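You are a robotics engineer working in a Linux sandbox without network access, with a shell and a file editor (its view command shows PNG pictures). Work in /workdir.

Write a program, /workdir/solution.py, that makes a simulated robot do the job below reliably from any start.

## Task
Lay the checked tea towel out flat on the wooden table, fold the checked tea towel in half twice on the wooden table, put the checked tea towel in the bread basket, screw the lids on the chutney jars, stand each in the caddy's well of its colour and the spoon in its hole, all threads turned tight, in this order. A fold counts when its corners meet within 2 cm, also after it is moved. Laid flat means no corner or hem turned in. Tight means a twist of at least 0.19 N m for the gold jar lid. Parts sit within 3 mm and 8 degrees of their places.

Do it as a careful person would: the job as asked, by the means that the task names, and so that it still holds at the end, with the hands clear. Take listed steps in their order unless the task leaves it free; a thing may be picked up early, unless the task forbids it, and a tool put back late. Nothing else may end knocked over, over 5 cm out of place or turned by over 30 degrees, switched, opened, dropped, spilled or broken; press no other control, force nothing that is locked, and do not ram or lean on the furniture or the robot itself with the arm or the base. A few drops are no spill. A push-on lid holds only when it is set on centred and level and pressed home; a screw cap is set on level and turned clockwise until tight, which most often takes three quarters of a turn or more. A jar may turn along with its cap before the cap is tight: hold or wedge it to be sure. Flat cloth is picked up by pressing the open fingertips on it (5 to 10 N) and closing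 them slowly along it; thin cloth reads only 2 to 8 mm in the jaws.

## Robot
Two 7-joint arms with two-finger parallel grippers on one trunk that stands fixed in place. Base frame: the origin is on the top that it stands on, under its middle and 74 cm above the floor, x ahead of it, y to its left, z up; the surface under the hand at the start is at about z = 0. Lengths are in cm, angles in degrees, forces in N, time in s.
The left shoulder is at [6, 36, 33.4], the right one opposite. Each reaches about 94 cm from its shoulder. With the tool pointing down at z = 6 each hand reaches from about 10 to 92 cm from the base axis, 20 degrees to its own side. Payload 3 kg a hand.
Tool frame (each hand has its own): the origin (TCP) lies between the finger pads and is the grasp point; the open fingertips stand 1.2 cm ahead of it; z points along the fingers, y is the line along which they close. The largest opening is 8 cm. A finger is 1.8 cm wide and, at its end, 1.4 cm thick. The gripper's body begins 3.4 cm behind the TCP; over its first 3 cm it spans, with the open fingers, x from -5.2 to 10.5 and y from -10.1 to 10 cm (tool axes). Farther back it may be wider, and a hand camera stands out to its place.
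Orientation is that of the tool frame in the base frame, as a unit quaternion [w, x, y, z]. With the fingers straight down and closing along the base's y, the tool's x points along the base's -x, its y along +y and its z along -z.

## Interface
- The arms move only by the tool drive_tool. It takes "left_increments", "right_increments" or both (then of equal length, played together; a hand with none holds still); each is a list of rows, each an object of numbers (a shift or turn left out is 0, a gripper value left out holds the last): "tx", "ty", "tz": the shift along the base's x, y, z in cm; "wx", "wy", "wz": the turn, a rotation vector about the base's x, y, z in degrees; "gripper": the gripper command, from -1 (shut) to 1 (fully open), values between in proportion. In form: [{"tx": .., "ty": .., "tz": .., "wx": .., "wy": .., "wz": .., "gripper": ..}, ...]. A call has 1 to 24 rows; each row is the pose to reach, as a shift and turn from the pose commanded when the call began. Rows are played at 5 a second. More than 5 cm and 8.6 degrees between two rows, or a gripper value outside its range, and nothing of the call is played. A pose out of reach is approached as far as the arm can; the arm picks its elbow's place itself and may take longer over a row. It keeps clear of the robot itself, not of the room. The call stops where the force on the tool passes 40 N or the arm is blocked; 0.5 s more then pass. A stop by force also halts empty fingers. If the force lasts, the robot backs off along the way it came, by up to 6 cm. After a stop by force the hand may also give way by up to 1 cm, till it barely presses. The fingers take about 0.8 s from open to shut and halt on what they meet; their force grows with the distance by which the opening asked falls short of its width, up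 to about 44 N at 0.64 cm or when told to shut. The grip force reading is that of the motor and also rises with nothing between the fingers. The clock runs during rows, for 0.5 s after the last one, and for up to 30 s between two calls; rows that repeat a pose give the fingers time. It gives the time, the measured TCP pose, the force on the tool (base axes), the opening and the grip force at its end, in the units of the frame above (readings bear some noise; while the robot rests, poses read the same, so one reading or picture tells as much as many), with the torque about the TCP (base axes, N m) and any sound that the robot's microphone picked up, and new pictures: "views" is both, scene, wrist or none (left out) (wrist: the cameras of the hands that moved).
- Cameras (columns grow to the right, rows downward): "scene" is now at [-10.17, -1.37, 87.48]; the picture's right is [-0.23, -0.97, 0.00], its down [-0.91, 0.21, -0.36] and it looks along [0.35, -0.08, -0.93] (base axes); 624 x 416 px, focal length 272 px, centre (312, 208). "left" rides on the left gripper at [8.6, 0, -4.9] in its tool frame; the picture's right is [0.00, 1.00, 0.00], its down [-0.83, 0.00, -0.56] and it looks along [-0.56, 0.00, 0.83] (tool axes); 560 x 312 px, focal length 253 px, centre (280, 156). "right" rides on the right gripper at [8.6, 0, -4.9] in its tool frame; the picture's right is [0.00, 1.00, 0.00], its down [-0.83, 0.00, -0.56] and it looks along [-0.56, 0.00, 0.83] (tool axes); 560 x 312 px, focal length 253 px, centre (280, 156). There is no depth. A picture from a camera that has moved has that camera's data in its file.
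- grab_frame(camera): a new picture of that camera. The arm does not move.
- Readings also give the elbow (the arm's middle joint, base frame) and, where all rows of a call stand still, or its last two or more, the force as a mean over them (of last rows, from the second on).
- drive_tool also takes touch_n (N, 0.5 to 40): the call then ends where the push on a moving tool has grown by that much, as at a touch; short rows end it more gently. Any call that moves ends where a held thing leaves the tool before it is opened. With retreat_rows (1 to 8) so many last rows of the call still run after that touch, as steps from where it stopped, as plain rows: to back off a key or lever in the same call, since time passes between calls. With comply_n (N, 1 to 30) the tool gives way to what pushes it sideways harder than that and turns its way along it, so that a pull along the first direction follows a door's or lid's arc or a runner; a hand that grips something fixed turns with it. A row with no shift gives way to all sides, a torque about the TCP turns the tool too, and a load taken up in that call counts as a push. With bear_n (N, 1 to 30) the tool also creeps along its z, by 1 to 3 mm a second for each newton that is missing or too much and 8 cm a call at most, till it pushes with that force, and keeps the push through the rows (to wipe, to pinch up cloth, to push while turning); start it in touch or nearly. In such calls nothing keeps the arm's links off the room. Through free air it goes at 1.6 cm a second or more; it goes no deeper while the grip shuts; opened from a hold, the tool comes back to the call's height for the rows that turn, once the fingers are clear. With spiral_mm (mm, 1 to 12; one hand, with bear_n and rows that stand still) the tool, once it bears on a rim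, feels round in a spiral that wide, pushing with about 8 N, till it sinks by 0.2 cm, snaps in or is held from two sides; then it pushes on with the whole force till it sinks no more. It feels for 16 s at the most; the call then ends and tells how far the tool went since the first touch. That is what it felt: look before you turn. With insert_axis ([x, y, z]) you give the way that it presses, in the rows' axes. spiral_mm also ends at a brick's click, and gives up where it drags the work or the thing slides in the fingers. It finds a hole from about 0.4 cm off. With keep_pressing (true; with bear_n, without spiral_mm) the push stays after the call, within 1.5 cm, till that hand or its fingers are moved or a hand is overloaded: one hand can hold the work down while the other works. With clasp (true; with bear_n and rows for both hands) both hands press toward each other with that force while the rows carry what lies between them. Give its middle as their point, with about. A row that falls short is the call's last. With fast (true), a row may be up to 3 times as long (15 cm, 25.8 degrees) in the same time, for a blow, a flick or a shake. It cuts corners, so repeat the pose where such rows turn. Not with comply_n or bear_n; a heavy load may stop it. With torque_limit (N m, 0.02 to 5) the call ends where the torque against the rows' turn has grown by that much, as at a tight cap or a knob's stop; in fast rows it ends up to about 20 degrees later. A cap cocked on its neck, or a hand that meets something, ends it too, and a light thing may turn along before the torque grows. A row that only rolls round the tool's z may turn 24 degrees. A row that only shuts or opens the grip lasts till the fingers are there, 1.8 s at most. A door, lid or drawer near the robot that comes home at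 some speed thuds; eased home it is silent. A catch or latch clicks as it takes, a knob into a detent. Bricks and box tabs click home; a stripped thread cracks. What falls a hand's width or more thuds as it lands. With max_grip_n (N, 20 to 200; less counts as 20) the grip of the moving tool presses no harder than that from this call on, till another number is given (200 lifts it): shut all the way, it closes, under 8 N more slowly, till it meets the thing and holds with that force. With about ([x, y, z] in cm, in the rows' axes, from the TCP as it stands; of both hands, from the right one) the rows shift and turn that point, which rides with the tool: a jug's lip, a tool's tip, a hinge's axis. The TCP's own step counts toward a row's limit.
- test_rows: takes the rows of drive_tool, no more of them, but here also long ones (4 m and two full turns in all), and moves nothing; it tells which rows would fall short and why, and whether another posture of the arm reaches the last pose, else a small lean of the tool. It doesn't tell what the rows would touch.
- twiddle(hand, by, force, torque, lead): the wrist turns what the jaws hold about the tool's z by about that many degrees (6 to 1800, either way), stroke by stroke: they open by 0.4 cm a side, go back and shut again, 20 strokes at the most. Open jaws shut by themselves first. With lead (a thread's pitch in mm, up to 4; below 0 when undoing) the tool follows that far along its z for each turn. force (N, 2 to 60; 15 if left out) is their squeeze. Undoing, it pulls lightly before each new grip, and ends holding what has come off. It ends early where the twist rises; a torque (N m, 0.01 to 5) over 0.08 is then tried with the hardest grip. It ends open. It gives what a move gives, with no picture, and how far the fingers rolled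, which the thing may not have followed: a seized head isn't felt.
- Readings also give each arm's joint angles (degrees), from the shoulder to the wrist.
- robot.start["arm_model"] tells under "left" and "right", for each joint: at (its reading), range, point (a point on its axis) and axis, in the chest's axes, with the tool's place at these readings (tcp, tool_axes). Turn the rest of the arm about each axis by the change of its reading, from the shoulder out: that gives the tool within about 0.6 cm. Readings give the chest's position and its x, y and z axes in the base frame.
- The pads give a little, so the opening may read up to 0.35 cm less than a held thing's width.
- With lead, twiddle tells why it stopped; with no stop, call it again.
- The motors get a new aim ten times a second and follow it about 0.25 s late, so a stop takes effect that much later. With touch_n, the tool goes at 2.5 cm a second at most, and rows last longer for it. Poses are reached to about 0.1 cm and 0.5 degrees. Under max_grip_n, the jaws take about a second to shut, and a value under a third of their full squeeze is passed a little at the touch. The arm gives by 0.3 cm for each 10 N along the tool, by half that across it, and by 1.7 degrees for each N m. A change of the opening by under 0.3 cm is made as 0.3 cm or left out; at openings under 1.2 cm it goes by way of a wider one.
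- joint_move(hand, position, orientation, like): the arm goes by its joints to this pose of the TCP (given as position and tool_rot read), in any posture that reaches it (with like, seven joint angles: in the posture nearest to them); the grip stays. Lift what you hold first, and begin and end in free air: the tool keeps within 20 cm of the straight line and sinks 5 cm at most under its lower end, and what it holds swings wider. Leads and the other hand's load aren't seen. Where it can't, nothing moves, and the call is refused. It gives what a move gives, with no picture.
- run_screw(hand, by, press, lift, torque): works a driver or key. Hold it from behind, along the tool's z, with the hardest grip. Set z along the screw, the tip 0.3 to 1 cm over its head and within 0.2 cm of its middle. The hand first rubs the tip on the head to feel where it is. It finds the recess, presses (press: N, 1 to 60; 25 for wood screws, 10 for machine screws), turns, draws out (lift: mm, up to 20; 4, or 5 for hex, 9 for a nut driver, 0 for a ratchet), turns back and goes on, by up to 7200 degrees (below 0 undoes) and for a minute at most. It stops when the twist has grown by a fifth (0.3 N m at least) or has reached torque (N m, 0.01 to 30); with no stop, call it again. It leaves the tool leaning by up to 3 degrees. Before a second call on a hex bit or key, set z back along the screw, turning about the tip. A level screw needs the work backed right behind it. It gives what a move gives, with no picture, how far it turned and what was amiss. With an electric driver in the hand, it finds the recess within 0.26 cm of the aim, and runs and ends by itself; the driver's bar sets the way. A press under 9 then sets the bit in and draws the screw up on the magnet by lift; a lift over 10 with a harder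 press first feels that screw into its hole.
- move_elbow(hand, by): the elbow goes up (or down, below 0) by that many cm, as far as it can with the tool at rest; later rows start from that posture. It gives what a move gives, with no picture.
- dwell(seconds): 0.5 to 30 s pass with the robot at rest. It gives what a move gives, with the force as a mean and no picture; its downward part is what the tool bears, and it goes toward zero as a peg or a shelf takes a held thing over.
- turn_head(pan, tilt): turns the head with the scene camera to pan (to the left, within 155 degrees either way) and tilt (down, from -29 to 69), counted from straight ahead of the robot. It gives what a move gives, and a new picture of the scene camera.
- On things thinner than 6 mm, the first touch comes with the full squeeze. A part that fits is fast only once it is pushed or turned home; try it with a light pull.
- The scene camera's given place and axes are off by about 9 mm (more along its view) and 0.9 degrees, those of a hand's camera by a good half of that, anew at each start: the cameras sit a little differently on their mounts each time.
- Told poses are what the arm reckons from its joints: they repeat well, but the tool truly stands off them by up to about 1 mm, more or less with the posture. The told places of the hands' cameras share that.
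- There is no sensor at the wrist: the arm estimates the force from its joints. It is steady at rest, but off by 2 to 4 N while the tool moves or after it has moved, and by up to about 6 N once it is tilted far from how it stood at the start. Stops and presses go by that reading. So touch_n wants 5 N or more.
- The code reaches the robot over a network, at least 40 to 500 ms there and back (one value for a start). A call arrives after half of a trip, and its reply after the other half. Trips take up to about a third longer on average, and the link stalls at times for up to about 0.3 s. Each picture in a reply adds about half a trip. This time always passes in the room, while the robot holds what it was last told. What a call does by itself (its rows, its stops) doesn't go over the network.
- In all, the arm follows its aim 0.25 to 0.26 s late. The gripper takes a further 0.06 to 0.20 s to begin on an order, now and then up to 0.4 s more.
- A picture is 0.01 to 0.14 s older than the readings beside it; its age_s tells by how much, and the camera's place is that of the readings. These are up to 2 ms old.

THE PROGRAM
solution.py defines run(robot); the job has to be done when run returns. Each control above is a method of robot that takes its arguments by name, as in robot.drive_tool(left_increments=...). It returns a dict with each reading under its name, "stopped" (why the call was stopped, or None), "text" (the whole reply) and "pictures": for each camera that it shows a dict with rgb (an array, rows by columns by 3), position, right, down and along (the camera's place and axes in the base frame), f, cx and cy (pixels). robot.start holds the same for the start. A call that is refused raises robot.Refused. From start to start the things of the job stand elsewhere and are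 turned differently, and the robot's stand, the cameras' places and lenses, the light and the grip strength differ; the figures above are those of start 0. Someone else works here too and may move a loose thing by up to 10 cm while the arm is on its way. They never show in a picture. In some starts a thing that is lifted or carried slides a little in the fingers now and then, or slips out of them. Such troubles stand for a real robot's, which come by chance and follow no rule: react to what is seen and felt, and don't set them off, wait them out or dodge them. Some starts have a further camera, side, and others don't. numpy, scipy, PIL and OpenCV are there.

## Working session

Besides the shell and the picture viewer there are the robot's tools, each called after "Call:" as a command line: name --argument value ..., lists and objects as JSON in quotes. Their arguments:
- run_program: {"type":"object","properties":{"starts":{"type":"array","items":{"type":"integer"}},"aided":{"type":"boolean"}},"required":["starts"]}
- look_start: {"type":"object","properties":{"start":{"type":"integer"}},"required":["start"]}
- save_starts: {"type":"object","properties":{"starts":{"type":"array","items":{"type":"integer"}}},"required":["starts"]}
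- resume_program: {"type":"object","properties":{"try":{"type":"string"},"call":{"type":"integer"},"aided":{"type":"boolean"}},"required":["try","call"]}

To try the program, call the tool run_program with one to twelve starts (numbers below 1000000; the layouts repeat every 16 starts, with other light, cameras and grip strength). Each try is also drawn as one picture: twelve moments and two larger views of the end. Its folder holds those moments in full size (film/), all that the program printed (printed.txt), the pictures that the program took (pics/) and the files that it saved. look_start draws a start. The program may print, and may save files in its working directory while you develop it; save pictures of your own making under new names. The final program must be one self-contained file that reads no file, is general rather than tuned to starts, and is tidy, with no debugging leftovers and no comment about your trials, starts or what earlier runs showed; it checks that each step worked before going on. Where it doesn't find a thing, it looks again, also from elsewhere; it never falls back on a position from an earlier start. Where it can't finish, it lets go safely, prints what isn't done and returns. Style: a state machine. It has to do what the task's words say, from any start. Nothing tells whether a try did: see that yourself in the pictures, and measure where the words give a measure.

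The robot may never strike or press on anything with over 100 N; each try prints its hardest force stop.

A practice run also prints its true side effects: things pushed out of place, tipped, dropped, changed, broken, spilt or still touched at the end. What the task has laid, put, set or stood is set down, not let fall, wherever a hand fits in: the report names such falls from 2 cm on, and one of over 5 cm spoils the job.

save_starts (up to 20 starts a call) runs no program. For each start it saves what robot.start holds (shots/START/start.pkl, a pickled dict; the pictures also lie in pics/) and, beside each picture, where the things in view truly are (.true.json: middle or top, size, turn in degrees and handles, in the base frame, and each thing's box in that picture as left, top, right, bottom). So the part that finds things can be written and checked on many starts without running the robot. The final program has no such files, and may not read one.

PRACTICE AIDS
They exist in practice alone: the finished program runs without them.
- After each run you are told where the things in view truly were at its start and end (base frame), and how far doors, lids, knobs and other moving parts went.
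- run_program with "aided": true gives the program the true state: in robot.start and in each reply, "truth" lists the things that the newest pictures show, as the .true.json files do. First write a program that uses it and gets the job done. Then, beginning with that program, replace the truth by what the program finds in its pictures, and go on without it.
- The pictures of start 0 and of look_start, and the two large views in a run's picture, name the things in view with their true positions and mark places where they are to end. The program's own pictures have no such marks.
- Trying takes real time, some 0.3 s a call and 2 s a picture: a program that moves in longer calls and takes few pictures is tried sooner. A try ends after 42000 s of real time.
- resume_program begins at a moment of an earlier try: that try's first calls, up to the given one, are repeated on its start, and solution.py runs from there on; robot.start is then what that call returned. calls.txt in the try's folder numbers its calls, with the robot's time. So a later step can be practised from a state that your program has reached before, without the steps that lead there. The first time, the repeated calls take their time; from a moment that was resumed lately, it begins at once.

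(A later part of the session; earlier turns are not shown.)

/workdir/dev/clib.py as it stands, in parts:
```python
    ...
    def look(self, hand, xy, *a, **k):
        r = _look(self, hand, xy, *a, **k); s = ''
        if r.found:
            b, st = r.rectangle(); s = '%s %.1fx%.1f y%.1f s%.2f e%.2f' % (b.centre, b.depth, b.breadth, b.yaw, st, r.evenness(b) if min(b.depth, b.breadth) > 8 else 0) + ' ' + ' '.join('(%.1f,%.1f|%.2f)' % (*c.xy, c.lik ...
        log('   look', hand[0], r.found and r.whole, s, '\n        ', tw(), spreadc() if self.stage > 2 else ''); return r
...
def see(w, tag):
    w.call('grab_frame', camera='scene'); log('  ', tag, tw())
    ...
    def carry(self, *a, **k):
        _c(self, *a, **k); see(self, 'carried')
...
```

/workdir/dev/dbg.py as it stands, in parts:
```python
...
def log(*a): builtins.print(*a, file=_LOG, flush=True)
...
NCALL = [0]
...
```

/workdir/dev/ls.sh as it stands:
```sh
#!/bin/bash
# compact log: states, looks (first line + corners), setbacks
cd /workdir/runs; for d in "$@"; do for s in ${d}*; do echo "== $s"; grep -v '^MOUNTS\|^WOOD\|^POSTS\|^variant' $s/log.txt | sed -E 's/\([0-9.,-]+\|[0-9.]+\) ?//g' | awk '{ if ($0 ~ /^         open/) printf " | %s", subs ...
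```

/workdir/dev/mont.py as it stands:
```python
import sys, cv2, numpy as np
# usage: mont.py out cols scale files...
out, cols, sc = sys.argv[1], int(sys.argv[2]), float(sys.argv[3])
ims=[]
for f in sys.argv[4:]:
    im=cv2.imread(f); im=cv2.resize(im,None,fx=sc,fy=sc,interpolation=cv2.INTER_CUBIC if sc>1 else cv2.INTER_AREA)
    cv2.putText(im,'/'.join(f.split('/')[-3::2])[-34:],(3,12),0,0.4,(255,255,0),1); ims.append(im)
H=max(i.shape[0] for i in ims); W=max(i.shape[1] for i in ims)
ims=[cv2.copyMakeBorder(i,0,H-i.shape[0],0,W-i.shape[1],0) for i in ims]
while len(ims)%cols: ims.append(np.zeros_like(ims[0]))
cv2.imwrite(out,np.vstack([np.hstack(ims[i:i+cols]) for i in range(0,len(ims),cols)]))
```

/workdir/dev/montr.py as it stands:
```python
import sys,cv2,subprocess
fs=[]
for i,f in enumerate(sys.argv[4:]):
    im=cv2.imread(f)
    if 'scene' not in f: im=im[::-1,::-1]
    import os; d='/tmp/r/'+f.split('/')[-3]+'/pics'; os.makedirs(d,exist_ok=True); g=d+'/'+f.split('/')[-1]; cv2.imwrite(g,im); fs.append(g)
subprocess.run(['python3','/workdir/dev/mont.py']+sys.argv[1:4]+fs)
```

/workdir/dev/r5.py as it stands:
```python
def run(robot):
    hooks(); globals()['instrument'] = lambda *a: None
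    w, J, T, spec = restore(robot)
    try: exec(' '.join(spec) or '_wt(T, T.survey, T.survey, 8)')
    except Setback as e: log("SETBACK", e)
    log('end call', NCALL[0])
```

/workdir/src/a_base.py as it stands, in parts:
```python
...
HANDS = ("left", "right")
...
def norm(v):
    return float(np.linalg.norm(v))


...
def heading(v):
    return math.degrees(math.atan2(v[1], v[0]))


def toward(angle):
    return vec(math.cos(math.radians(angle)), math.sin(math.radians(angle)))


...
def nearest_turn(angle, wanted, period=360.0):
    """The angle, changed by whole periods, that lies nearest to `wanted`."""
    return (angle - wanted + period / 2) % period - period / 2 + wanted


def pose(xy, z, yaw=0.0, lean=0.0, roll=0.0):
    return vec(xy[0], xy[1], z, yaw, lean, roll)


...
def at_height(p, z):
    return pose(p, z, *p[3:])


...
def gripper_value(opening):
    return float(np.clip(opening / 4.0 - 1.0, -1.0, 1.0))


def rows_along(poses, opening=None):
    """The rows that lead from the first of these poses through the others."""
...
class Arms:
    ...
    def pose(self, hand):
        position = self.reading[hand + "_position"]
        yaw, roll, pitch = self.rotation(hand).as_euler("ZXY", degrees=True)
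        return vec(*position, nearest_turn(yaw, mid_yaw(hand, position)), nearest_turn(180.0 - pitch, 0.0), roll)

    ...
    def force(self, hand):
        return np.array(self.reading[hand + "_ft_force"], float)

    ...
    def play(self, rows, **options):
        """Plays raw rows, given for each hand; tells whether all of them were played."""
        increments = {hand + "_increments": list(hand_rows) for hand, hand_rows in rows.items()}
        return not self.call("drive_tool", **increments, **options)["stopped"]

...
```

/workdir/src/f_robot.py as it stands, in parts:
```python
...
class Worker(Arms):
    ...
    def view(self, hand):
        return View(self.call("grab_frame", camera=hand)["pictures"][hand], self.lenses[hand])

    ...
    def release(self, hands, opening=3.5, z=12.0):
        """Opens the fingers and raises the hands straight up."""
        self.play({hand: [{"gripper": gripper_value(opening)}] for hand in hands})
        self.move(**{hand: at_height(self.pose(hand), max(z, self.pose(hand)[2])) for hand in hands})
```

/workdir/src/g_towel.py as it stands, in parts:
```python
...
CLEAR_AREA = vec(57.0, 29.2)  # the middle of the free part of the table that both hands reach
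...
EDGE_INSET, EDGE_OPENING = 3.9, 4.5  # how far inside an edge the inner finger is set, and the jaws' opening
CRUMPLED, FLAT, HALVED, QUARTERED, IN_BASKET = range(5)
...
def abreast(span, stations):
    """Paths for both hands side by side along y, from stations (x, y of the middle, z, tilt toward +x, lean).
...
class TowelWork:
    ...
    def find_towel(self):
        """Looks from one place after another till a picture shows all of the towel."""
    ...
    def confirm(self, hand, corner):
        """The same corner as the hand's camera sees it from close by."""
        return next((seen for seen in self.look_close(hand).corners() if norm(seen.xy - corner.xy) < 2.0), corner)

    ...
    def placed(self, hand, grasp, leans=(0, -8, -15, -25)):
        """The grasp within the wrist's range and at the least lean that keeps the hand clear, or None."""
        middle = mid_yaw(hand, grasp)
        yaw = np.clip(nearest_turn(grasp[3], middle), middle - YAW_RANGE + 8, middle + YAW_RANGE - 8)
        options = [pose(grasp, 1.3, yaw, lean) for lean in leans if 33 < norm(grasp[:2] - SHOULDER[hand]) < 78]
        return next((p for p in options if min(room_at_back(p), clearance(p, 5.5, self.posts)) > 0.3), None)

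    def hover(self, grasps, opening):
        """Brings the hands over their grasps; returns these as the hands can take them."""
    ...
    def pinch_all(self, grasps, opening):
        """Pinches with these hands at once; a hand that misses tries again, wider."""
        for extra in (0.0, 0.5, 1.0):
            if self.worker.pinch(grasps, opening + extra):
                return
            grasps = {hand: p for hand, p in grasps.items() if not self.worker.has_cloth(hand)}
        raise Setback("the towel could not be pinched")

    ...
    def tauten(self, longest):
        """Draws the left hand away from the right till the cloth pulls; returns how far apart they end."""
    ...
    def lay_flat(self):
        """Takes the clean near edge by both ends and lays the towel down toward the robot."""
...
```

View /tmp/m.png

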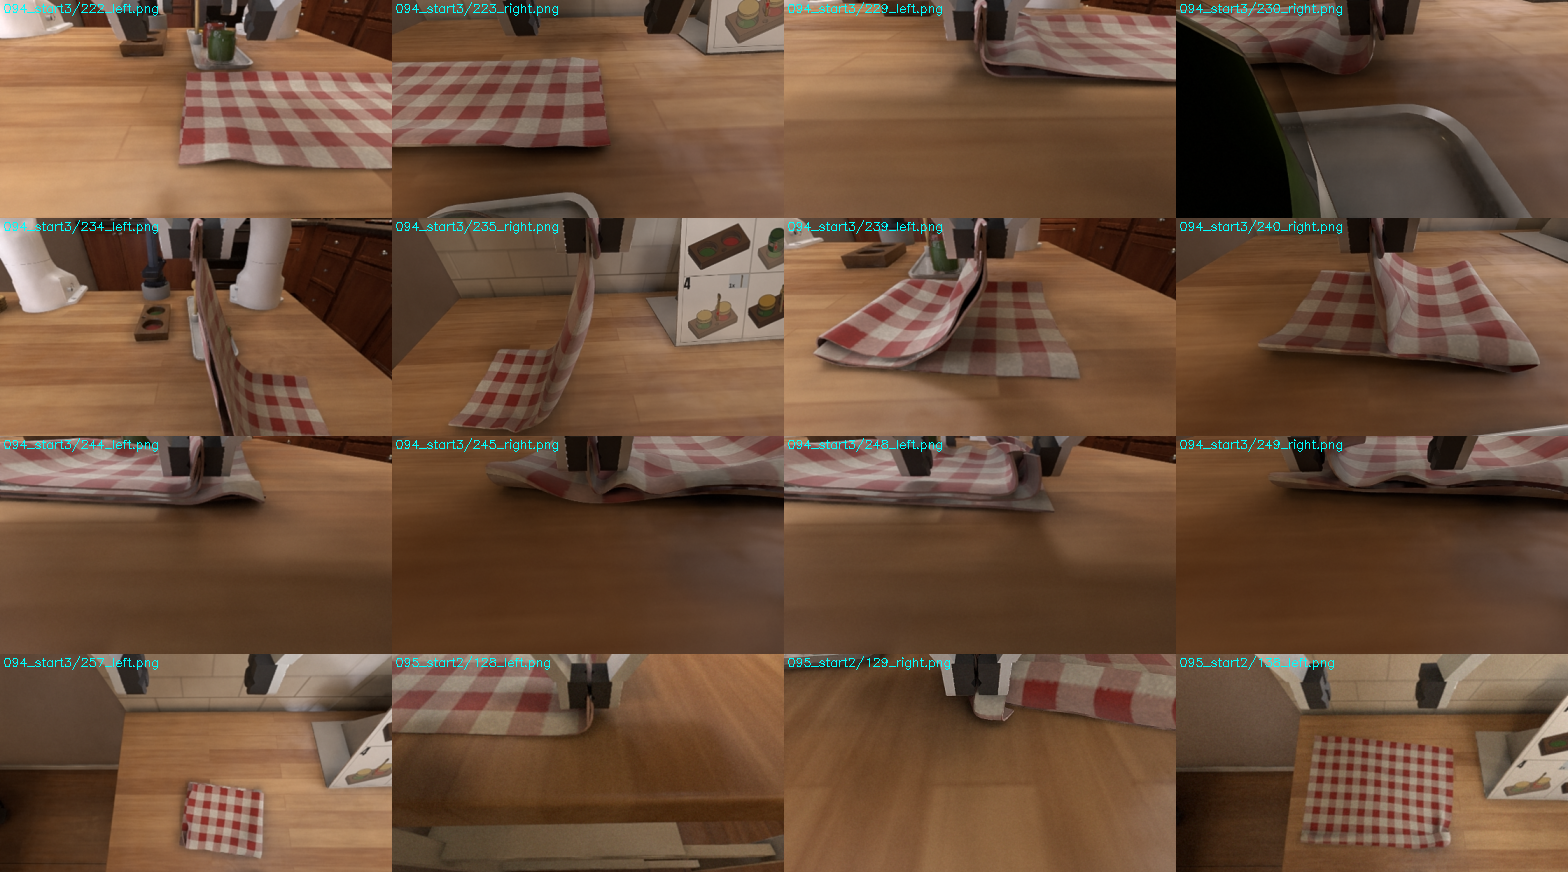

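```bash
cd /workdir
python3 - <<'E'
import cv2,numpy as np
a=cv2.imread('runs/094_start3/pics/257_left.png')[::-1,::-1][170:310,240:400]
b=cv2.imread('runs/095_start2/pics/138_left.png')[::-1,::-1][100:290,160:420]
c=cv2.imread('runs/094_start3/pics/248_left.png')[::-1,::-1][0:140,140:440]
d=cv2.imread('runs/094_start3/pics/249_right.png')[::-1,::-1][0:140,100:400]
r=lambda i,w:cv2.resize(i,None,fx=w/i.shape[1],fy=w/i.shape[1],interpolation=cv2.INTER_CUBIC)
A,B=r(a,600),r(b,720);h=min(A.shape[0],B.shape[0])
cv2.imwrite('/tmp/m.png',np.vstack([np.hstack([A[:h],B[:h]]),np.hstack([r(c,660),r(d,660)])]))
E
```

```text
(no output)
```

View /tmp/m.png

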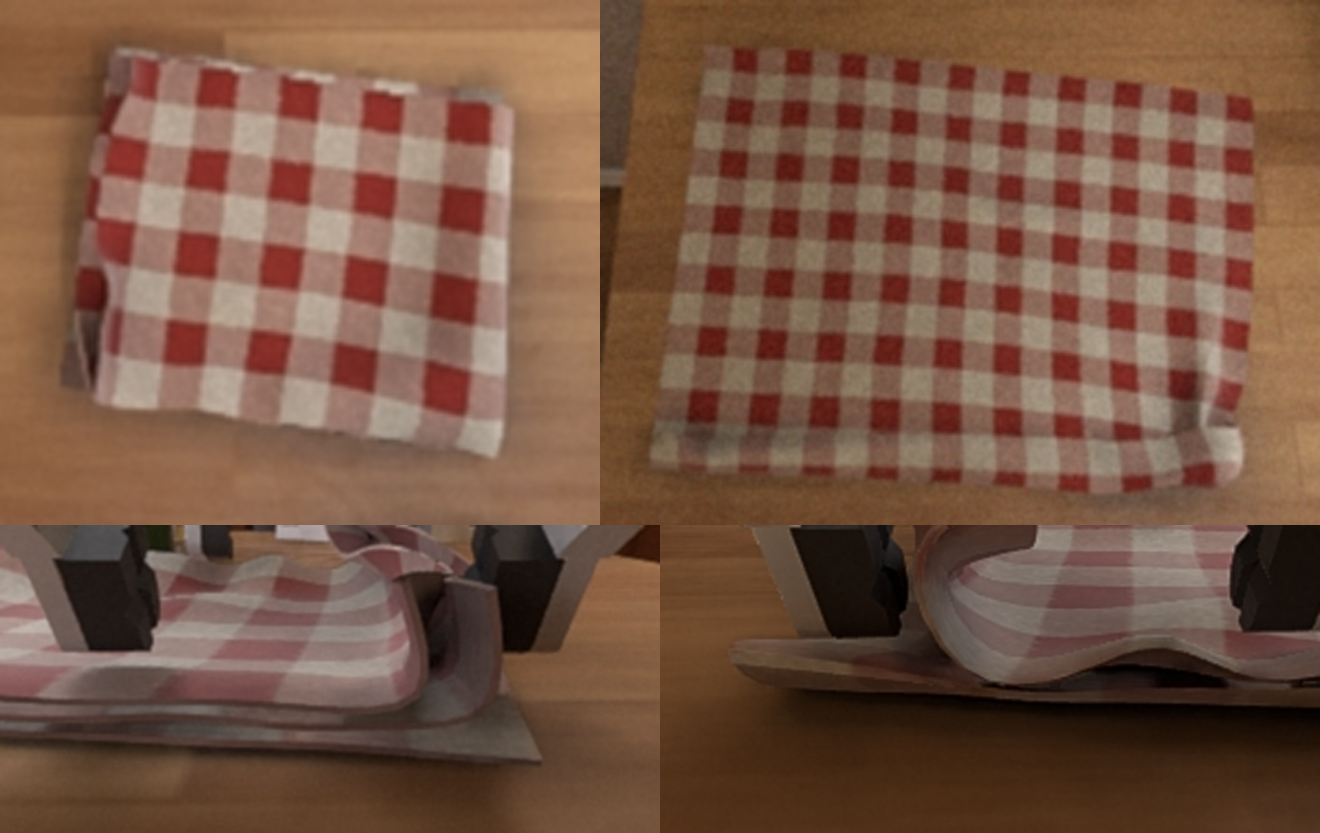

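```bash
cd /workdir && cat >> dev/f3.py <<'E'
def wipe2(T, z=2.15, reach=3.3, press=0.45):
    w = T.worker; P0 = {h: w.pose(h) for h in HANDS}; d = toward(88)
    def go(st):
        rows = {h: rows_along([w.pose(h)] + [pose(P0[h][:2] + (s + k / 2) * d, zz, *P0[h][3:]) for s, zz, k in st]) for h in HANDS}
        w.play({h: [dict(r, gripper=gripper_value(k)) for r, (_, _, k) in zip(rows[h], st)] for h in HANDS})
    go([(-0.6, 2.6, 1.5), (-1.2, 2.6, 3.5), (-1.6, 2.6, 5.5), (-1.6, 2.6, 7), (-1.6, 2.5, 7)]); see(w, 'opened'); w.view('left'); w.view('right')
    go([(s, z, 7 - max(0, s + 1)) for s in np.linspace(-1, reach, 6)]); see(w, 'wiped'); w.view('left'); w.view('right')
    k = 6 - reach
    go([(reach, z - press * i / 4, k) for i in (1, 2, 3, 4, 4)]); see(w, 'pressed'); log(w.force('left'), w.force('right'), w.pose('left')[2], w.pose('right')[2]); w.view('left')
    go([(reach, z + 1, k), (reach, z + 3, k)]); see(w, 'lifted'); w.view('left'); w.view('right')
    w.release(HANDS, k); T.stage = QUARTERED; T.find_towel(); log('call', NCALL[0])
def spread16(T):
    worker = T.worker
    T.towel = towel = T.look("left", CLEAR_AREA, 47); held = worker.pose("right")[:2]
    corners = [corner for corner in towel.corners() if 31.5 < norm(corner.xy - held) < 40 and corner.xy[0] > held[0] + 8]
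    side = -math.copysign(1, nearest_turn(heading(held - corners[0].xy) - corners[0].inward, 0))
    def grasp(c):
        along, inward = c.inward + 45 * side, c.inward - 45 * side
        return pose(c.xy + 1.3 * toward(along) + (EDGE_INSET - EDGE_OPENING / 2) * toward(inward), 0, along + 180)
    g = T.hover({'left': grasp(corners[0])}, EDGE_OPENING)
    T.pinch_all({'left': pose(grasp(T.confirm('left', corners[0])), *g['left'][2:])}, EDGE_OPENING)
    worker.carry(left=[at_height(worker.pose("left"), 8)], right=[pose((44, 10), 10, 90)])
    def both(span, st):
        p = abreast(span, st); p['left'] = [pose(q, q[2], 0, q[5], -25) for q in p['left']]; return p
    worker.carry(**both(29, [(48, 25, 22, 0, 0), (44, 25, 35, 0, 0)]))
    span = T.tauten(32); y = 27.5; worker.view('left'); worker.view('right')
    paths = both(span, [(40, y, 35, 0, 0), (40, y, 29, 0, 0), (57, y, 22, 30, 15)])
    paths["left"] += [pose((60, 44), 19, 0, 25, -25), pose((65, 44), 12, 10, 15, -15), pose((66, 44), 3.5, 10, 15, 0)]
    paths["right"] += [pose((59, 15), 19, 80, -5, -25), pose((63, 19), 12, 50, 15), pose((64, 20), 3.5, 50, 15)]
    worker.carry(**paths); worker.release(HANDS); T.place, T.laid = CLEAR_AREA, False
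    T.find_towel(); log('call', NCALL[0]); T.lay_flat(); T.find_towel(); log('call', NCALL[0])
E
cat > dev/resume.txt <<'E'
090_start3 2 1 207 wipe2(T)
090_start2 0 0 87 spread16(T)
090_start8 0 0 87 spread16(T)
E
echo 0 > dev/variant.txt; dev/build.sh dev/clib.py dev/flib.py dev/f3.py src/z_main.py dev/full.py dev/r5.py; sed -n 203,212p runs/094_start3/calls.txt | cut -c1-150; grep -n NCALL dev/dbg.py
```

```text
203 362.8 s grab_frame
204 365.3 s drive_tool
205 365.5 s grab_frame
206 365.8 s grab_frame
207 366.0 s grab_frame
208 368.7 s drive_tool
209 368.9 s grab_frame
210 369.2 s grab_frame
211 369.5 s grab_frame
212 370.4 s drive_tool
23:NCALL = [0]
26:        NCALL[0] += 1; return robot_call(self, *a, **k)
```

Call:
resume_program --try "094_start3" --call 207 --aided true

```text
start 3: the program ran to its end; ended at 391 s after 23 calls; force stops 0; side effects: none; picture: runs/096_start3/film.png
truly, at the start (base frame, cm): checked tea towel middle [22.6, -24.2, 1.8], its own corners [[19.6, -16.6, 0.1], [14.1, -22.2, 2.0], [29.0, -35.4, 0.3], [36.9, -20.6, 0.1]], 31% lying open; wooden table top [36.9, -26.2, 0.0], turned -90.0 degrees; wooden caddy middle [20.5, 2.7, 1.2], turned -87.0 degrees; cilantro chutney jar middle [31.0, 18.0, 3.0], turned -86.0 degrees; tomato chutney jar middle [23.2, 17.5, 3.0], turned -86.0 degrees; chutney spoon middle [19.5, 14.1, 6.3], turned -86.0 degrees; gold jar lid middle [15.4, 17.0, 1.1], turned -86.0 degrees; gold jar lid middle [7.7, 16.5, 1.1], turned -86.0 degrees; leaflet middle [65.6, -25.3, 13.3], turned -88.0 degrees; bread basket middle [21.6, -57.3, 2.0], turned -91.0 degrees
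truly, at the end (base frame, cm): checked tea towel middle [48.0, 23.3, 0.4], its own corners [[56.4, 31.7, 1.1], [56.5, 32.3, 0.9], [56.9, 31.5, 0.1], [56.2, 31.7, 0.1]], 26% lying open; wooden table top [36.9, -26.2, 0.0], turned -90.0 degrees; wooden caddy middle [20.5, 2.7, 1.2], turned -87.0 degrees; cilantro chutney jar middle [31.2, 19.2, 3.0], turned -92.0 degrees; tomato chutney jar middle [23.2, 17.5, 3.0], turned -86.0 degrees; chutney spoon middle [19.5, 14.1, 6.3], turned -86.0 degrees; gold jar lid middle [15.4, 17.0, 1.1], turned -86.0 degrees; gold jar lid middle [7.7, 16.5, 1.1], turned -86.0 degrees; bread basket middle [21.6, -57.3, 2.0], turned -91.0 degrees; leaflet middle [65.6, -25.3, 13.3], turned -88.0 degrees
```

Call:
resume_program --try "090_start2" --call 87 --aided true

```text
start 2: the program ran to its end; ended at 213 s after 47 calls; force stops 0; side effects: none; picture: runs/097_start2/film.png
truly, at the start (base frame, cm): checked tea towel middle [22.6, -24.2, 1.8], its own corners [[19.6, -16.6, 0.1], [14.1, -22.2, 2.0], [29.0, -35.4, 0.3], [36.9, -20.6, 0.1]], 31% lying open; wooden table top [36.9, -26.2, 0.0], turned -90.0 degrees; bread basket top [21.6, -57.0, 0.5], turned -86.0 degrees; wooden caddy middle [20.5, 4.9, 1.2], turned -80.0 degrees; cilantro chutney jar middle [31.1, 20.7, 3.0], turned -82.0 degrees; tomato chutney jar middle [23.4, 19.6, 3.0], turned -82.0 degrees; chutney spoon middle [19.9, 15.9, 6.3], turned -82.0 degrees; gold jar lid middle [15.6, 18.5, 1.1], turned -82.0 degrees; gold jar lid middle [7.9, 17.4, 1.1], turned -82.0 degrees; leaflet middle [62.4, -21.5, 13.3], turned -91.0 degrees; bread basket middle [21.6, -57.0, 2.0], turned -86.0 degrees
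truly, at the end (base frame, cm): checked tea towel middle [55.0, 29.5, 0.1], its own corners [[40.8, 10.2, 0.2], [70.3, 9.9, 0.1], [70.6, 49.3, 0.1], [39.8, 49.0, 0.1]], 98% lying open; wooden table top [36.9, -26.2, 0.0], turned -90.0 degrees; bread basket top [21.6, -57.0, 0.5], turned -86.0 degrees; wooden caddy middle [20.5, 4.9, 1.2], turned -80.0 degrees; cilantro chutney jar middle [31.1, 20.7, 3.0], turned -82.0 degrees; tomato chutney jar middle [23.4, 19.6, 3.0], turned -82.0 degrees; chutney spoon middle [19.9, 15.9, 6.3], turned -82.0 degrees; gold jar lid middle [15.6, 18.5, 1.1], turned -82.0 degrees; gold jar lid middle [7.9, 17.4, 1.1], turned -82.0 degrees; bread basket middle [21.6, -57.0, 2.0], turned -86.0 degrees; leaflet middle [62.4, -21.5, 13.3], turned -91.0 degrees
```

Call:
resume_program --try "090_start8" --call 87 --aided true

```text
start 8: the program ran to its end; ended at 178 s after 20 calls; force stops 0; side effects: none; picture: runs/098_start8/film.png
truly, at the start (base frame, cm): checked tea towel middle [22.6, -24.2, 1.8], its own corners [[19.6, -16.6, 0.1], [14.1, -22.2, 2.0], [29.0, -35.4, 0.3], [36.9, -20.6, 0.1]], 31% lying open; wooden table top [36.9, -26.2, 0.0], turned -90.0 degrees; bread basket top [20.0, -59.3, 0.5], turned -90.0 degrees; wooden caddy middle [23.3, 1.8, 1.2], turned -78.0 degrees; cilantro chutney jar middle [31.3, 21.7, 3.0], turned -84.0 degrees; tomato chutney jar middle [23.5, 20.9, 3.0], turned -84.0 degrees; chutney spoon middle [19.9, 17.3, 6.3], turned -84.0 degrees; gold jar lid middle [15.7, 20.1, 1.1], turned -84.0 degrees; gold jar lid middle [8.0, 19.3, 1.1], turned -84.0 degrees; leaflet middle [65.6, -23.4, 13.3], turned -94.0 degrees; bread basket middle [20.0, -59.3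, 2.0], turned -90.0 degrees
truly, at the end (base frame, cm): checked tea towel middle [57.8, 29.4, 0.7], its own corners [[49.2, 7.8, 0.1], [63.5, 19.6, 0.3], [68.5, 49.5, 0.1], [41.8, 46.2, 0.1]], 74% lying open; wooden table top [36.9, -26.2, 0.0], turned -90.0 degrees; bread basket top [20.0, -59.3, 0.5], turned -90.0 degrees; wooden caddy middle [23.3, 1.8, 1.2], turned -78.0 degrees; cilantro chutney jar middle [31.3, 21.7, 3.0], turned -84.0 degrees; tomato chutney jar middle [23.5, 20.9, 3.0], turned -84.0 degrees; chutney spoon middle [19.9, 17.3, 6.3], turned -84.0 degrees; gold jar lid middle [15.7, 20.1, 1.1], turned -84.0 degrees; gold jar lid middle [8.0, 19.3, 1.1], turned -84.0 degrees; leaflet middle [65.6, -23.4, 13.3], turned -94.0 degrees
```

```bash
cd /workdir; dev/ls.sh 096 097 098
```

```text
== 096_start3

['090_start3', '2', '1', '207', 'wipe2(T)']
   opened open 0.26 top 2.7 [[56.3,30.2,2.1],[56.6,31.4,1.7],[57.0,31.2,0.1],[56.3,31.3,0.1]] SPREAD 2.34
   wiped open 0.26 top 2.4 [[56.3,32.1,0.5],[56.4,32.4,0.3],[56.9,31.5,0.1],[56.2,31.7,0.1]] SPREAD 1.05
   pressed open 0.26 top 2.4 [[56.3,32.1,0.3],[56.5,32.4,0.2],[57.0,31.5,0.1],[56.2,31.7,0.0]] SPREAD 1.03
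[-2.3 -2.   4.9] [1.9 0.5 0.9] 1.95 1.78
   lifted open 0.26 top 2.4 [[56.4,31.7,1.1],[56.5,32.3,0.9],[56.9,31.5,0.1],[56.2,31.7,0.1]] SPREAD 1.20
   look l True [47.64 22.84] 16.4x20.5 y-5.7 s0.41 e0.91  | open 0.26 top 2.4 [[56.4,31.7,1.1],[56.5,32.3,0.9],[56.9,31.5,0.1],[56.2,31.7,0.1]] SPREAD 1.20
call 230
end call 230
== 097_start2

['090_start2', '0', '0', '87', 'spread16(T)']
   look l False [49.31 27.94] 20.6x38.9 y-5.4 s8.64 e0.16  | open 0.53 top 3.3 [[61.9,20.9,0.1],[41.9,6.6,0.1],[63.5,32.6,0.1],[38.7,50.6,0.1]] 
   pinch l [ 61.69  32.28 -41.41] w0.23
   taut 32.0 [-1.9 -1.4 -1.7]
   look l True [56.68 30.49] 27.7x34.8 y6.3 s6.37 e0.20  | open 0.72 top 5.6 [[49.1,8.7,0.1],[65.0,20.6,0.1],[66.2,49.9,0.1],[42.1,46.8,0.1]] 
call 112
lay_flat  163.7 call 112
   pinch r [ 49.59  11.17 121.16] w0.22 l [ 43.87  44.68 -88.82] w0.23
   look l True [54.98 29.66] 31.7x39.7 y-0.2 s2.11 e0.82  | open 0.98 top 1.6 [[40.8,10.2,0.2],[70.3,9.9,0.1],[70.6,49.3,0.1],[39.8,49.0,0.1]] 
call 134
end call 134
== 098_start8

['090_start8', '0', '0', '87', 'spread16(T)']
   look l True [49.29 28.17] 19.6x39.3 y-2.2 s8.64 e0.13  | open 0.53 top 3.4 [[61.6,21.3,0.1],[40.0,4.2,0.1],[63.2,32.4,0.1],[38.8,51.2,0.8]] 
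   pinch l [ 61.38  31.92 -43.91] w0.24
   taut 32.0 [-1.5 -0.7 -2.8]
SETBACK the right hand cannot reach [38.0, -52.0, 30.0, 30.0, 0.0, 0.0]
end call 107
```

```bash
cd /workdir
ls runs/097_start2/pics runs/098_start8/pics | grep png | tr '\n' ' '; tail -5 runs/098_start8/calls.txt; python3 dev/v6.py 4 097_start2; cp /tmp/m.png /tmp/a.png; python3 dev/montr.py /tmp/b.png 2 1 $(ls runs/097_start2/pics/*_{left,right}.png | sort -t/ -k4 | sed -n '3,4p'); python3 -c "
import cv2,numpy as np
a=cv2.imread('/tmp/a.png');b=cv2.imread('/tmp/b.png');W=max(a.shape[1],b.shape[1])
p=lambda i:cv2.copyMakeBorder(i,0,0,0,W-i.shape[1],0)
cv2.imwrite('/tmp/m.png',np.vstack([p(a),p(b)]))"
```

```text
109_left.png 113_left.png 123_left.png 124_right.png 136_left.png 143_right.png 144_left.png 162_left.png 110_left.png 114_left.png 124_left.png 125_right.png 103 174.0 s drive_tool
104 175.5 s drive_tool
105 176.8 s drive_tool
106 178.0 s drive_tool
107 178.2 s test_rows
```

View /tmp/m.png

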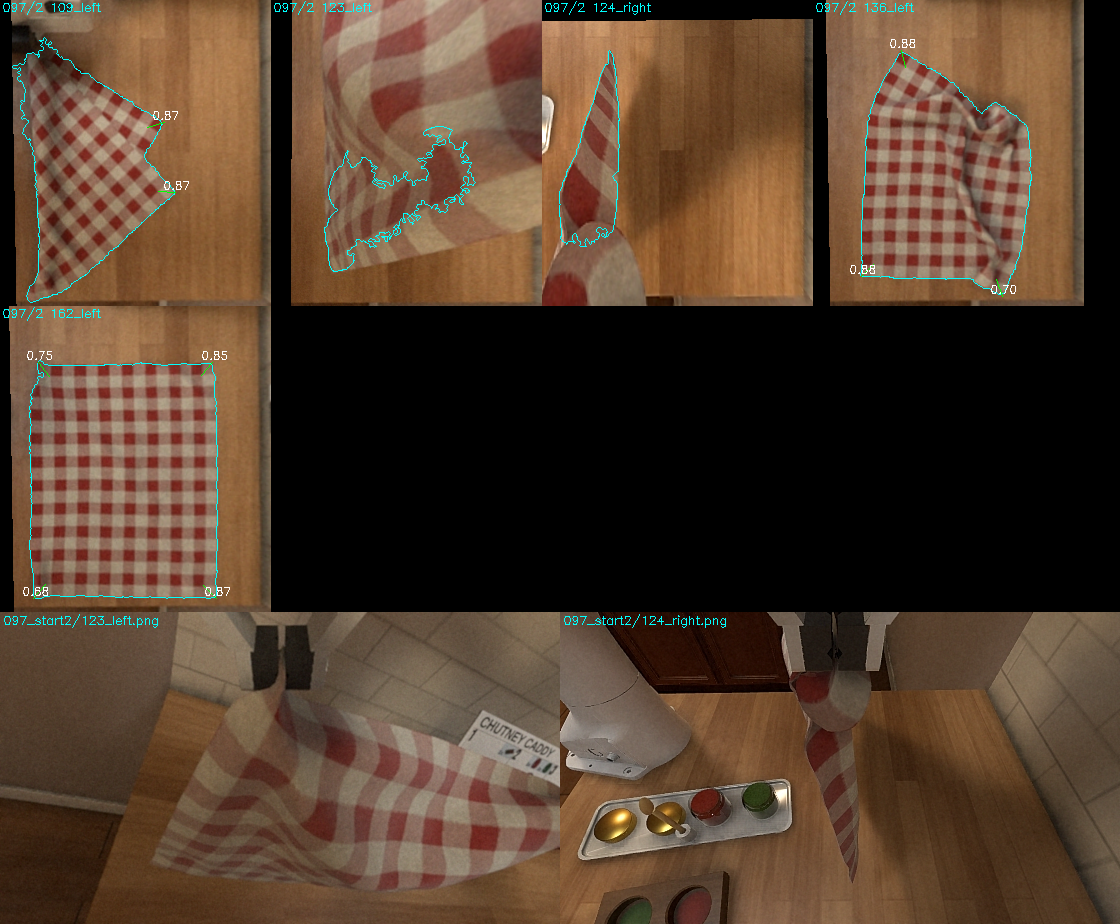

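```bash
cd /workdir && cp -r src /tmp/src_before_classic && mkdir -p old && cp src/g_towel.py old/g_towel_tent.py && cp src/f_robot.py old/f_robot_tent.py && cat src/b_view.py src/z_main.py src/e_basket.py
```

```text
# ---------------------------------------------------------------- pictures

CAMERA_MOUNT = vec(8.6, 0.0, -4.9)


def view_pose(xy, height, yaw, lean=-30.0):
    """The hand's pose that puts its camera at this height straight over xy."""
    p = pose(xy, height, yaw, lean)
    p[:3] -= rotation(p).apply(CAMERA_MOUNT)
    return p


class Lens:
    """What has been learnt about one camera: how it sits on its mount, and how it sees the table's colour."""

    def __init__(self):
        self.mount = np.zeros(6)
        self.wood = None


class View:
    """One picture with the place and axes of its camera."""

    def __init__(self, picture, lens):
        self.lens = lens
        self.rgb = np.asarray(picture["rgb"], np.float32)
        self.f, self.centre = picture["f"], vec(picture["cx"], picture["cy"]) - 0.5
        self.told_position = np.array(picture["position"], float)
        self.told_axes = Rotation.from_matrix(np.array([picture["right"], picture["down"], picture["along"]]).T)
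        if lens.wood is None:
            lens.wood = np.median(log_chroma(self.rgb).reshape(-1, 2), axis=0)

    @property
    def position(self):
        return self.told_position + self.told_axes.apply(self.lens.mount[:3])

    @property
    def axes(self):
        return (self.told_axes * Rotation.from_rotvec(self.lens.mount[3:], degrees=True)).as_matrix()

    def project(self, points):
        local = (points - self.position) @ self.axes
        return self.centre + self.f * local[..., :2] / np.maximum(local[..., 2:], 1e-3)

    def ground(self, pixels, z):
        """Where the rays of these pixels meet the level z."""
        slopes = (np.asarray(pixels, float) - self.centre) / self.f
        rays = np.concatenate([slopes, np.ones_like(slopes[..., :1])], axis=-1) @ self.axes.T
        return self.position[:2] + rays[..., :2] * (z - self.position[2]) / rays[..., 2:]

    def sample(self, xy, z):
        """The colours at a grid of places; NaN outside the picture."""
        pixels = self.project(with_height(xy, z)).astype(np.float32)
        return cv2.remap(self.rgb, np.clip(pixels, -9, 9999), None, cv2.INTER_LINEAR, borderValue=(np.nan,) * 3)

    def tint(self, rgb):
        """Redness and yellowness of colours, counted from the table's."""
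        chroma = log_chroma(rgb) - self.lens.wood
        return chroma[..., 0], chroma[..., 1]


def with_height(xy, z):
    xy = np.asarray(xy, float)
    return np.concatenate([xy, np.broadcast_to(np.asarray(z, float), xy.shape[:-1])[..., None]], axis=-1)


def log_chroma(rgb):
    logs = np.log(rgb + 6.0)
    return logs[..., :2] - logs[..., 1:]


class Grid:
    """A map of part of the table; rows run along y and columns along x."""

    def __init__(self, low, high, cell):
        self.low, self.cell = np.array(low, float), cell
        self.xy = np.stack(np.meshgrid(*(np.arange(a, b, cell) for a, b in zip(low, high))), axis=-1)

    def disc(self, radius):
        n = round(radius / self.cell)
        return (np.hypot(*np.mgrid[-n:n + 1, -n:n + 1]) <= radius / self.cell).astype(np.uint8)

    def mean_over(self, image, radius):
        disc = self.disc(radius).astype(np.float32)
        return cv2.filter2D(image.astype(np.float32), -1, disc / disc.sum(), borderType=cv2.BORDER_CONSTANT)

    def mean_where(self, image, valid, spread):
        """The mean of the valid cells round each cell; far from them, the mean of them all."""
        total, weight = (cv2.GaussianBlur(np.float32(part), (0, 0), spread / self.cell) for part in (image * valid, valid))
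        return (total + 1e-3 * total.sum() / max(weight.sum(), 1e-6)) / (weight + 1e-3)

    def at(self, image, xy):
        """The image's values at these places; zero off the map."""
        cells = (np.asarray(xy, float) - self.low) / self.cell
        return ndimage.map_coordinates(image.astype(np.float32), [cells[..., 1], cells[..., 0]], order=1)


# ---------------------------------------------------------------- the state machine

def work_through(work, state, restart, patience):
    """Runs states till one returns None. After a setback it recovers and goes on from `restart`."""
    for _ in range(patience):
        try:
            state = state()
        except Setback as setback:
            print(f"{state.__name__}: {setback}")
            with contextlib.suppress(Setback):
                work.recover()
            state = restart
        if state is None:
            return True
    return False


def run(robot):
    worker = Worker(robot)
    towel, jars = TowelWork(worker), JarWork(worker)

    def get_ready():
        jars.calibrate_cameras()
        jars.search("left", jars.take_stock, "a jar, a lid or the caddy")
        towel.posts = [(*xy, *size) for xy in jars.jars.values() for size in ((5.0, 2.7), (2.7, 5.7))]

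    for work, state, patience in ((jars, get_ready, 4), (towel, towel.survey, 70), (jars, jars.choose_step, 60)):
        if not work_through(work, state, state, patience):
            with contextlib.suppress(Setback):
                work.recover()
            break
    for hand in HANDS:
        with contextlib.suppress(Setback):
            worker.park(hand)
    undone = towel.undone() + jars.undone()
    print("Not done: " + "; ".join(undone) + "." if undone else "The job is done.")


# ---------------------------------------------------------------- finding the basket

BASKET_LENGTH, BASKET_WIDTH, BASKET_RIM, BASKET_FLOOR = 28.0, 23.0, 3.8, 0.5


def find_basket(view, near, reach):
    """The basket's rim as a rectangle, or None. Wicker is more golden than the table and all else on it."""
    grid = Grid(near - reach - 19, near + reach + 19, 0.25)
    red, yellow = view.tint(view.sample(grid.xy, BASKET_RIM))
    known = np.nan_to_num(yellow, nan=-1.0) > -0.2
    gold = np.where(known, np.clip((yellow - red) / 0.12, 0, 1) - 0.5, 0).astype(np.float32)

    def band(yaw, offset):
        """Points along the rim's straight parts, so far outside its edge."""
        along, across = (np.linspace(2.5 - size / 2, size / 2 - 2.5, 24) for size in (BASKET_LENGTH, BASKET_WIDTH))
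        box = Rectangle(np.zeros(2), yaw, BASKET_LENGTH, BASKET_WIDTH)
        return np.array([box.point(along, side * (BASKET_WIDTH / 2 + offset)) for side in (-1, 1)]
                        + [box.point(side * (BASKET_LENGTH / 2 + offset), across) for side in (-1, 1)])

    def best_place(yaw):
        kernel = np.zeros((161, 161), np.float32)
        for offset in (-0.7, -0.3, 0.3, 0.7):
            columns, rows = np.rint(band(yaw, offset) / grid.cell).astype(int).reshape(-1, 2).T + 80
            np.add.at(kernel, (rows, columns), -np.sign(offset))
        score = cv2.filter2D(gold, -1, kernel, borderType=cv2.BORDER_CONSTANT)
        best = np.unravel_index(score.argmax(), score.shape)
        return score[best], yaw, tuple(grid.xy[best])

    rough = max(map(best_place, range(-90, 90, 4)))[1]
    _, yaw, centre = max(map(best_place, range(rough - 3, rough + 4)))
    sides = (grid.at(gold, centre + band(yaw, -0.5)) - grid.at(gold, centre + band(yaw, 0.7))).mean(axis=1)
    if min(sides[:2].max(), sides[2:].max()) < 0.45 or norm(centre - near) > reach:
        return None
    return Rectangle(vec(*centre), yaw, BASKET_LENGTH, BASKET_WIDTH)
```

```bash
cd /workdir && grep -h '  F' runs/08[3-6]*/log.txt | head -24; grep -n "def log\|def true\|def robot_call\|def call" -A6 dev/dbg.py | head -50
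```

```text
  F [ 1.1 -1.5  5.9] [46.12 24.19  1.43 94.39 -0.21 -3.32] z0 1.45
  F [-6.4 -0.8  9.9] 1.44 2.97
  F [-9.3 -2.3 13.9] 1.44 1.76
  F [-9.1 -3.  17.2] 1.44 1.11
  F [1.4 0.7 5.6] [44.93 24.2   1.46 94.78  0.19 -3.25] z0 1.48
  F [0.2 1.4 9.1] 1.43 2.53
  F [-4.  -2.1 11.6] 1.44 1.55
  F [-4.  -1.1 14.8] 1.44 0.42
  F [-0.6  0.4  5. ] [45.41 24.21  1.44 94.62 -0.13 -3.24] z0 1.48
  F [-1.9  1.2  8.1] 1.45 0.43
  F [-0.6  1.2  7.2] [44.9  24.21  1.6  94.78 -0.16  0.01] z0 1.59
  F [-4.9  2.3 16.4] 1.92 0.71
6:def log(*a): builtins.print(*a, file=_LOG, flush=True)
7-np.set_printoptions(precision=2, suppress=True, linewidth=200)
8-TRUTH = {}
9-_T0 = time.time()
10-_call = Arms.call
11-def _traced(self, name, **kw):
12-    out = _call(self, name, **kw)
--
17:def true(name):
18-    return [t for t in TRUTH.get('now', []) if name in t['name']]
19-def st(a, h, tag):
20-    L = a.reading; log(tag, 't', L['time_s'], a.pose(h), 'F', L[h + '_ft_force'], 'Tz', L[h + '_torque'][2], 'w', L[h + '_width'], 'g', L[h + '_gripper_force'], 'j', [round(x) for x in L[h + '_joint angles']])
21-def variant():
22-    f = '/workdir/dev/variant.txt'; k = int(open(f).read()); open(f, 'w').write(str(k + 1)); log('variant', k); return k
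23-NCALL = [0]
```

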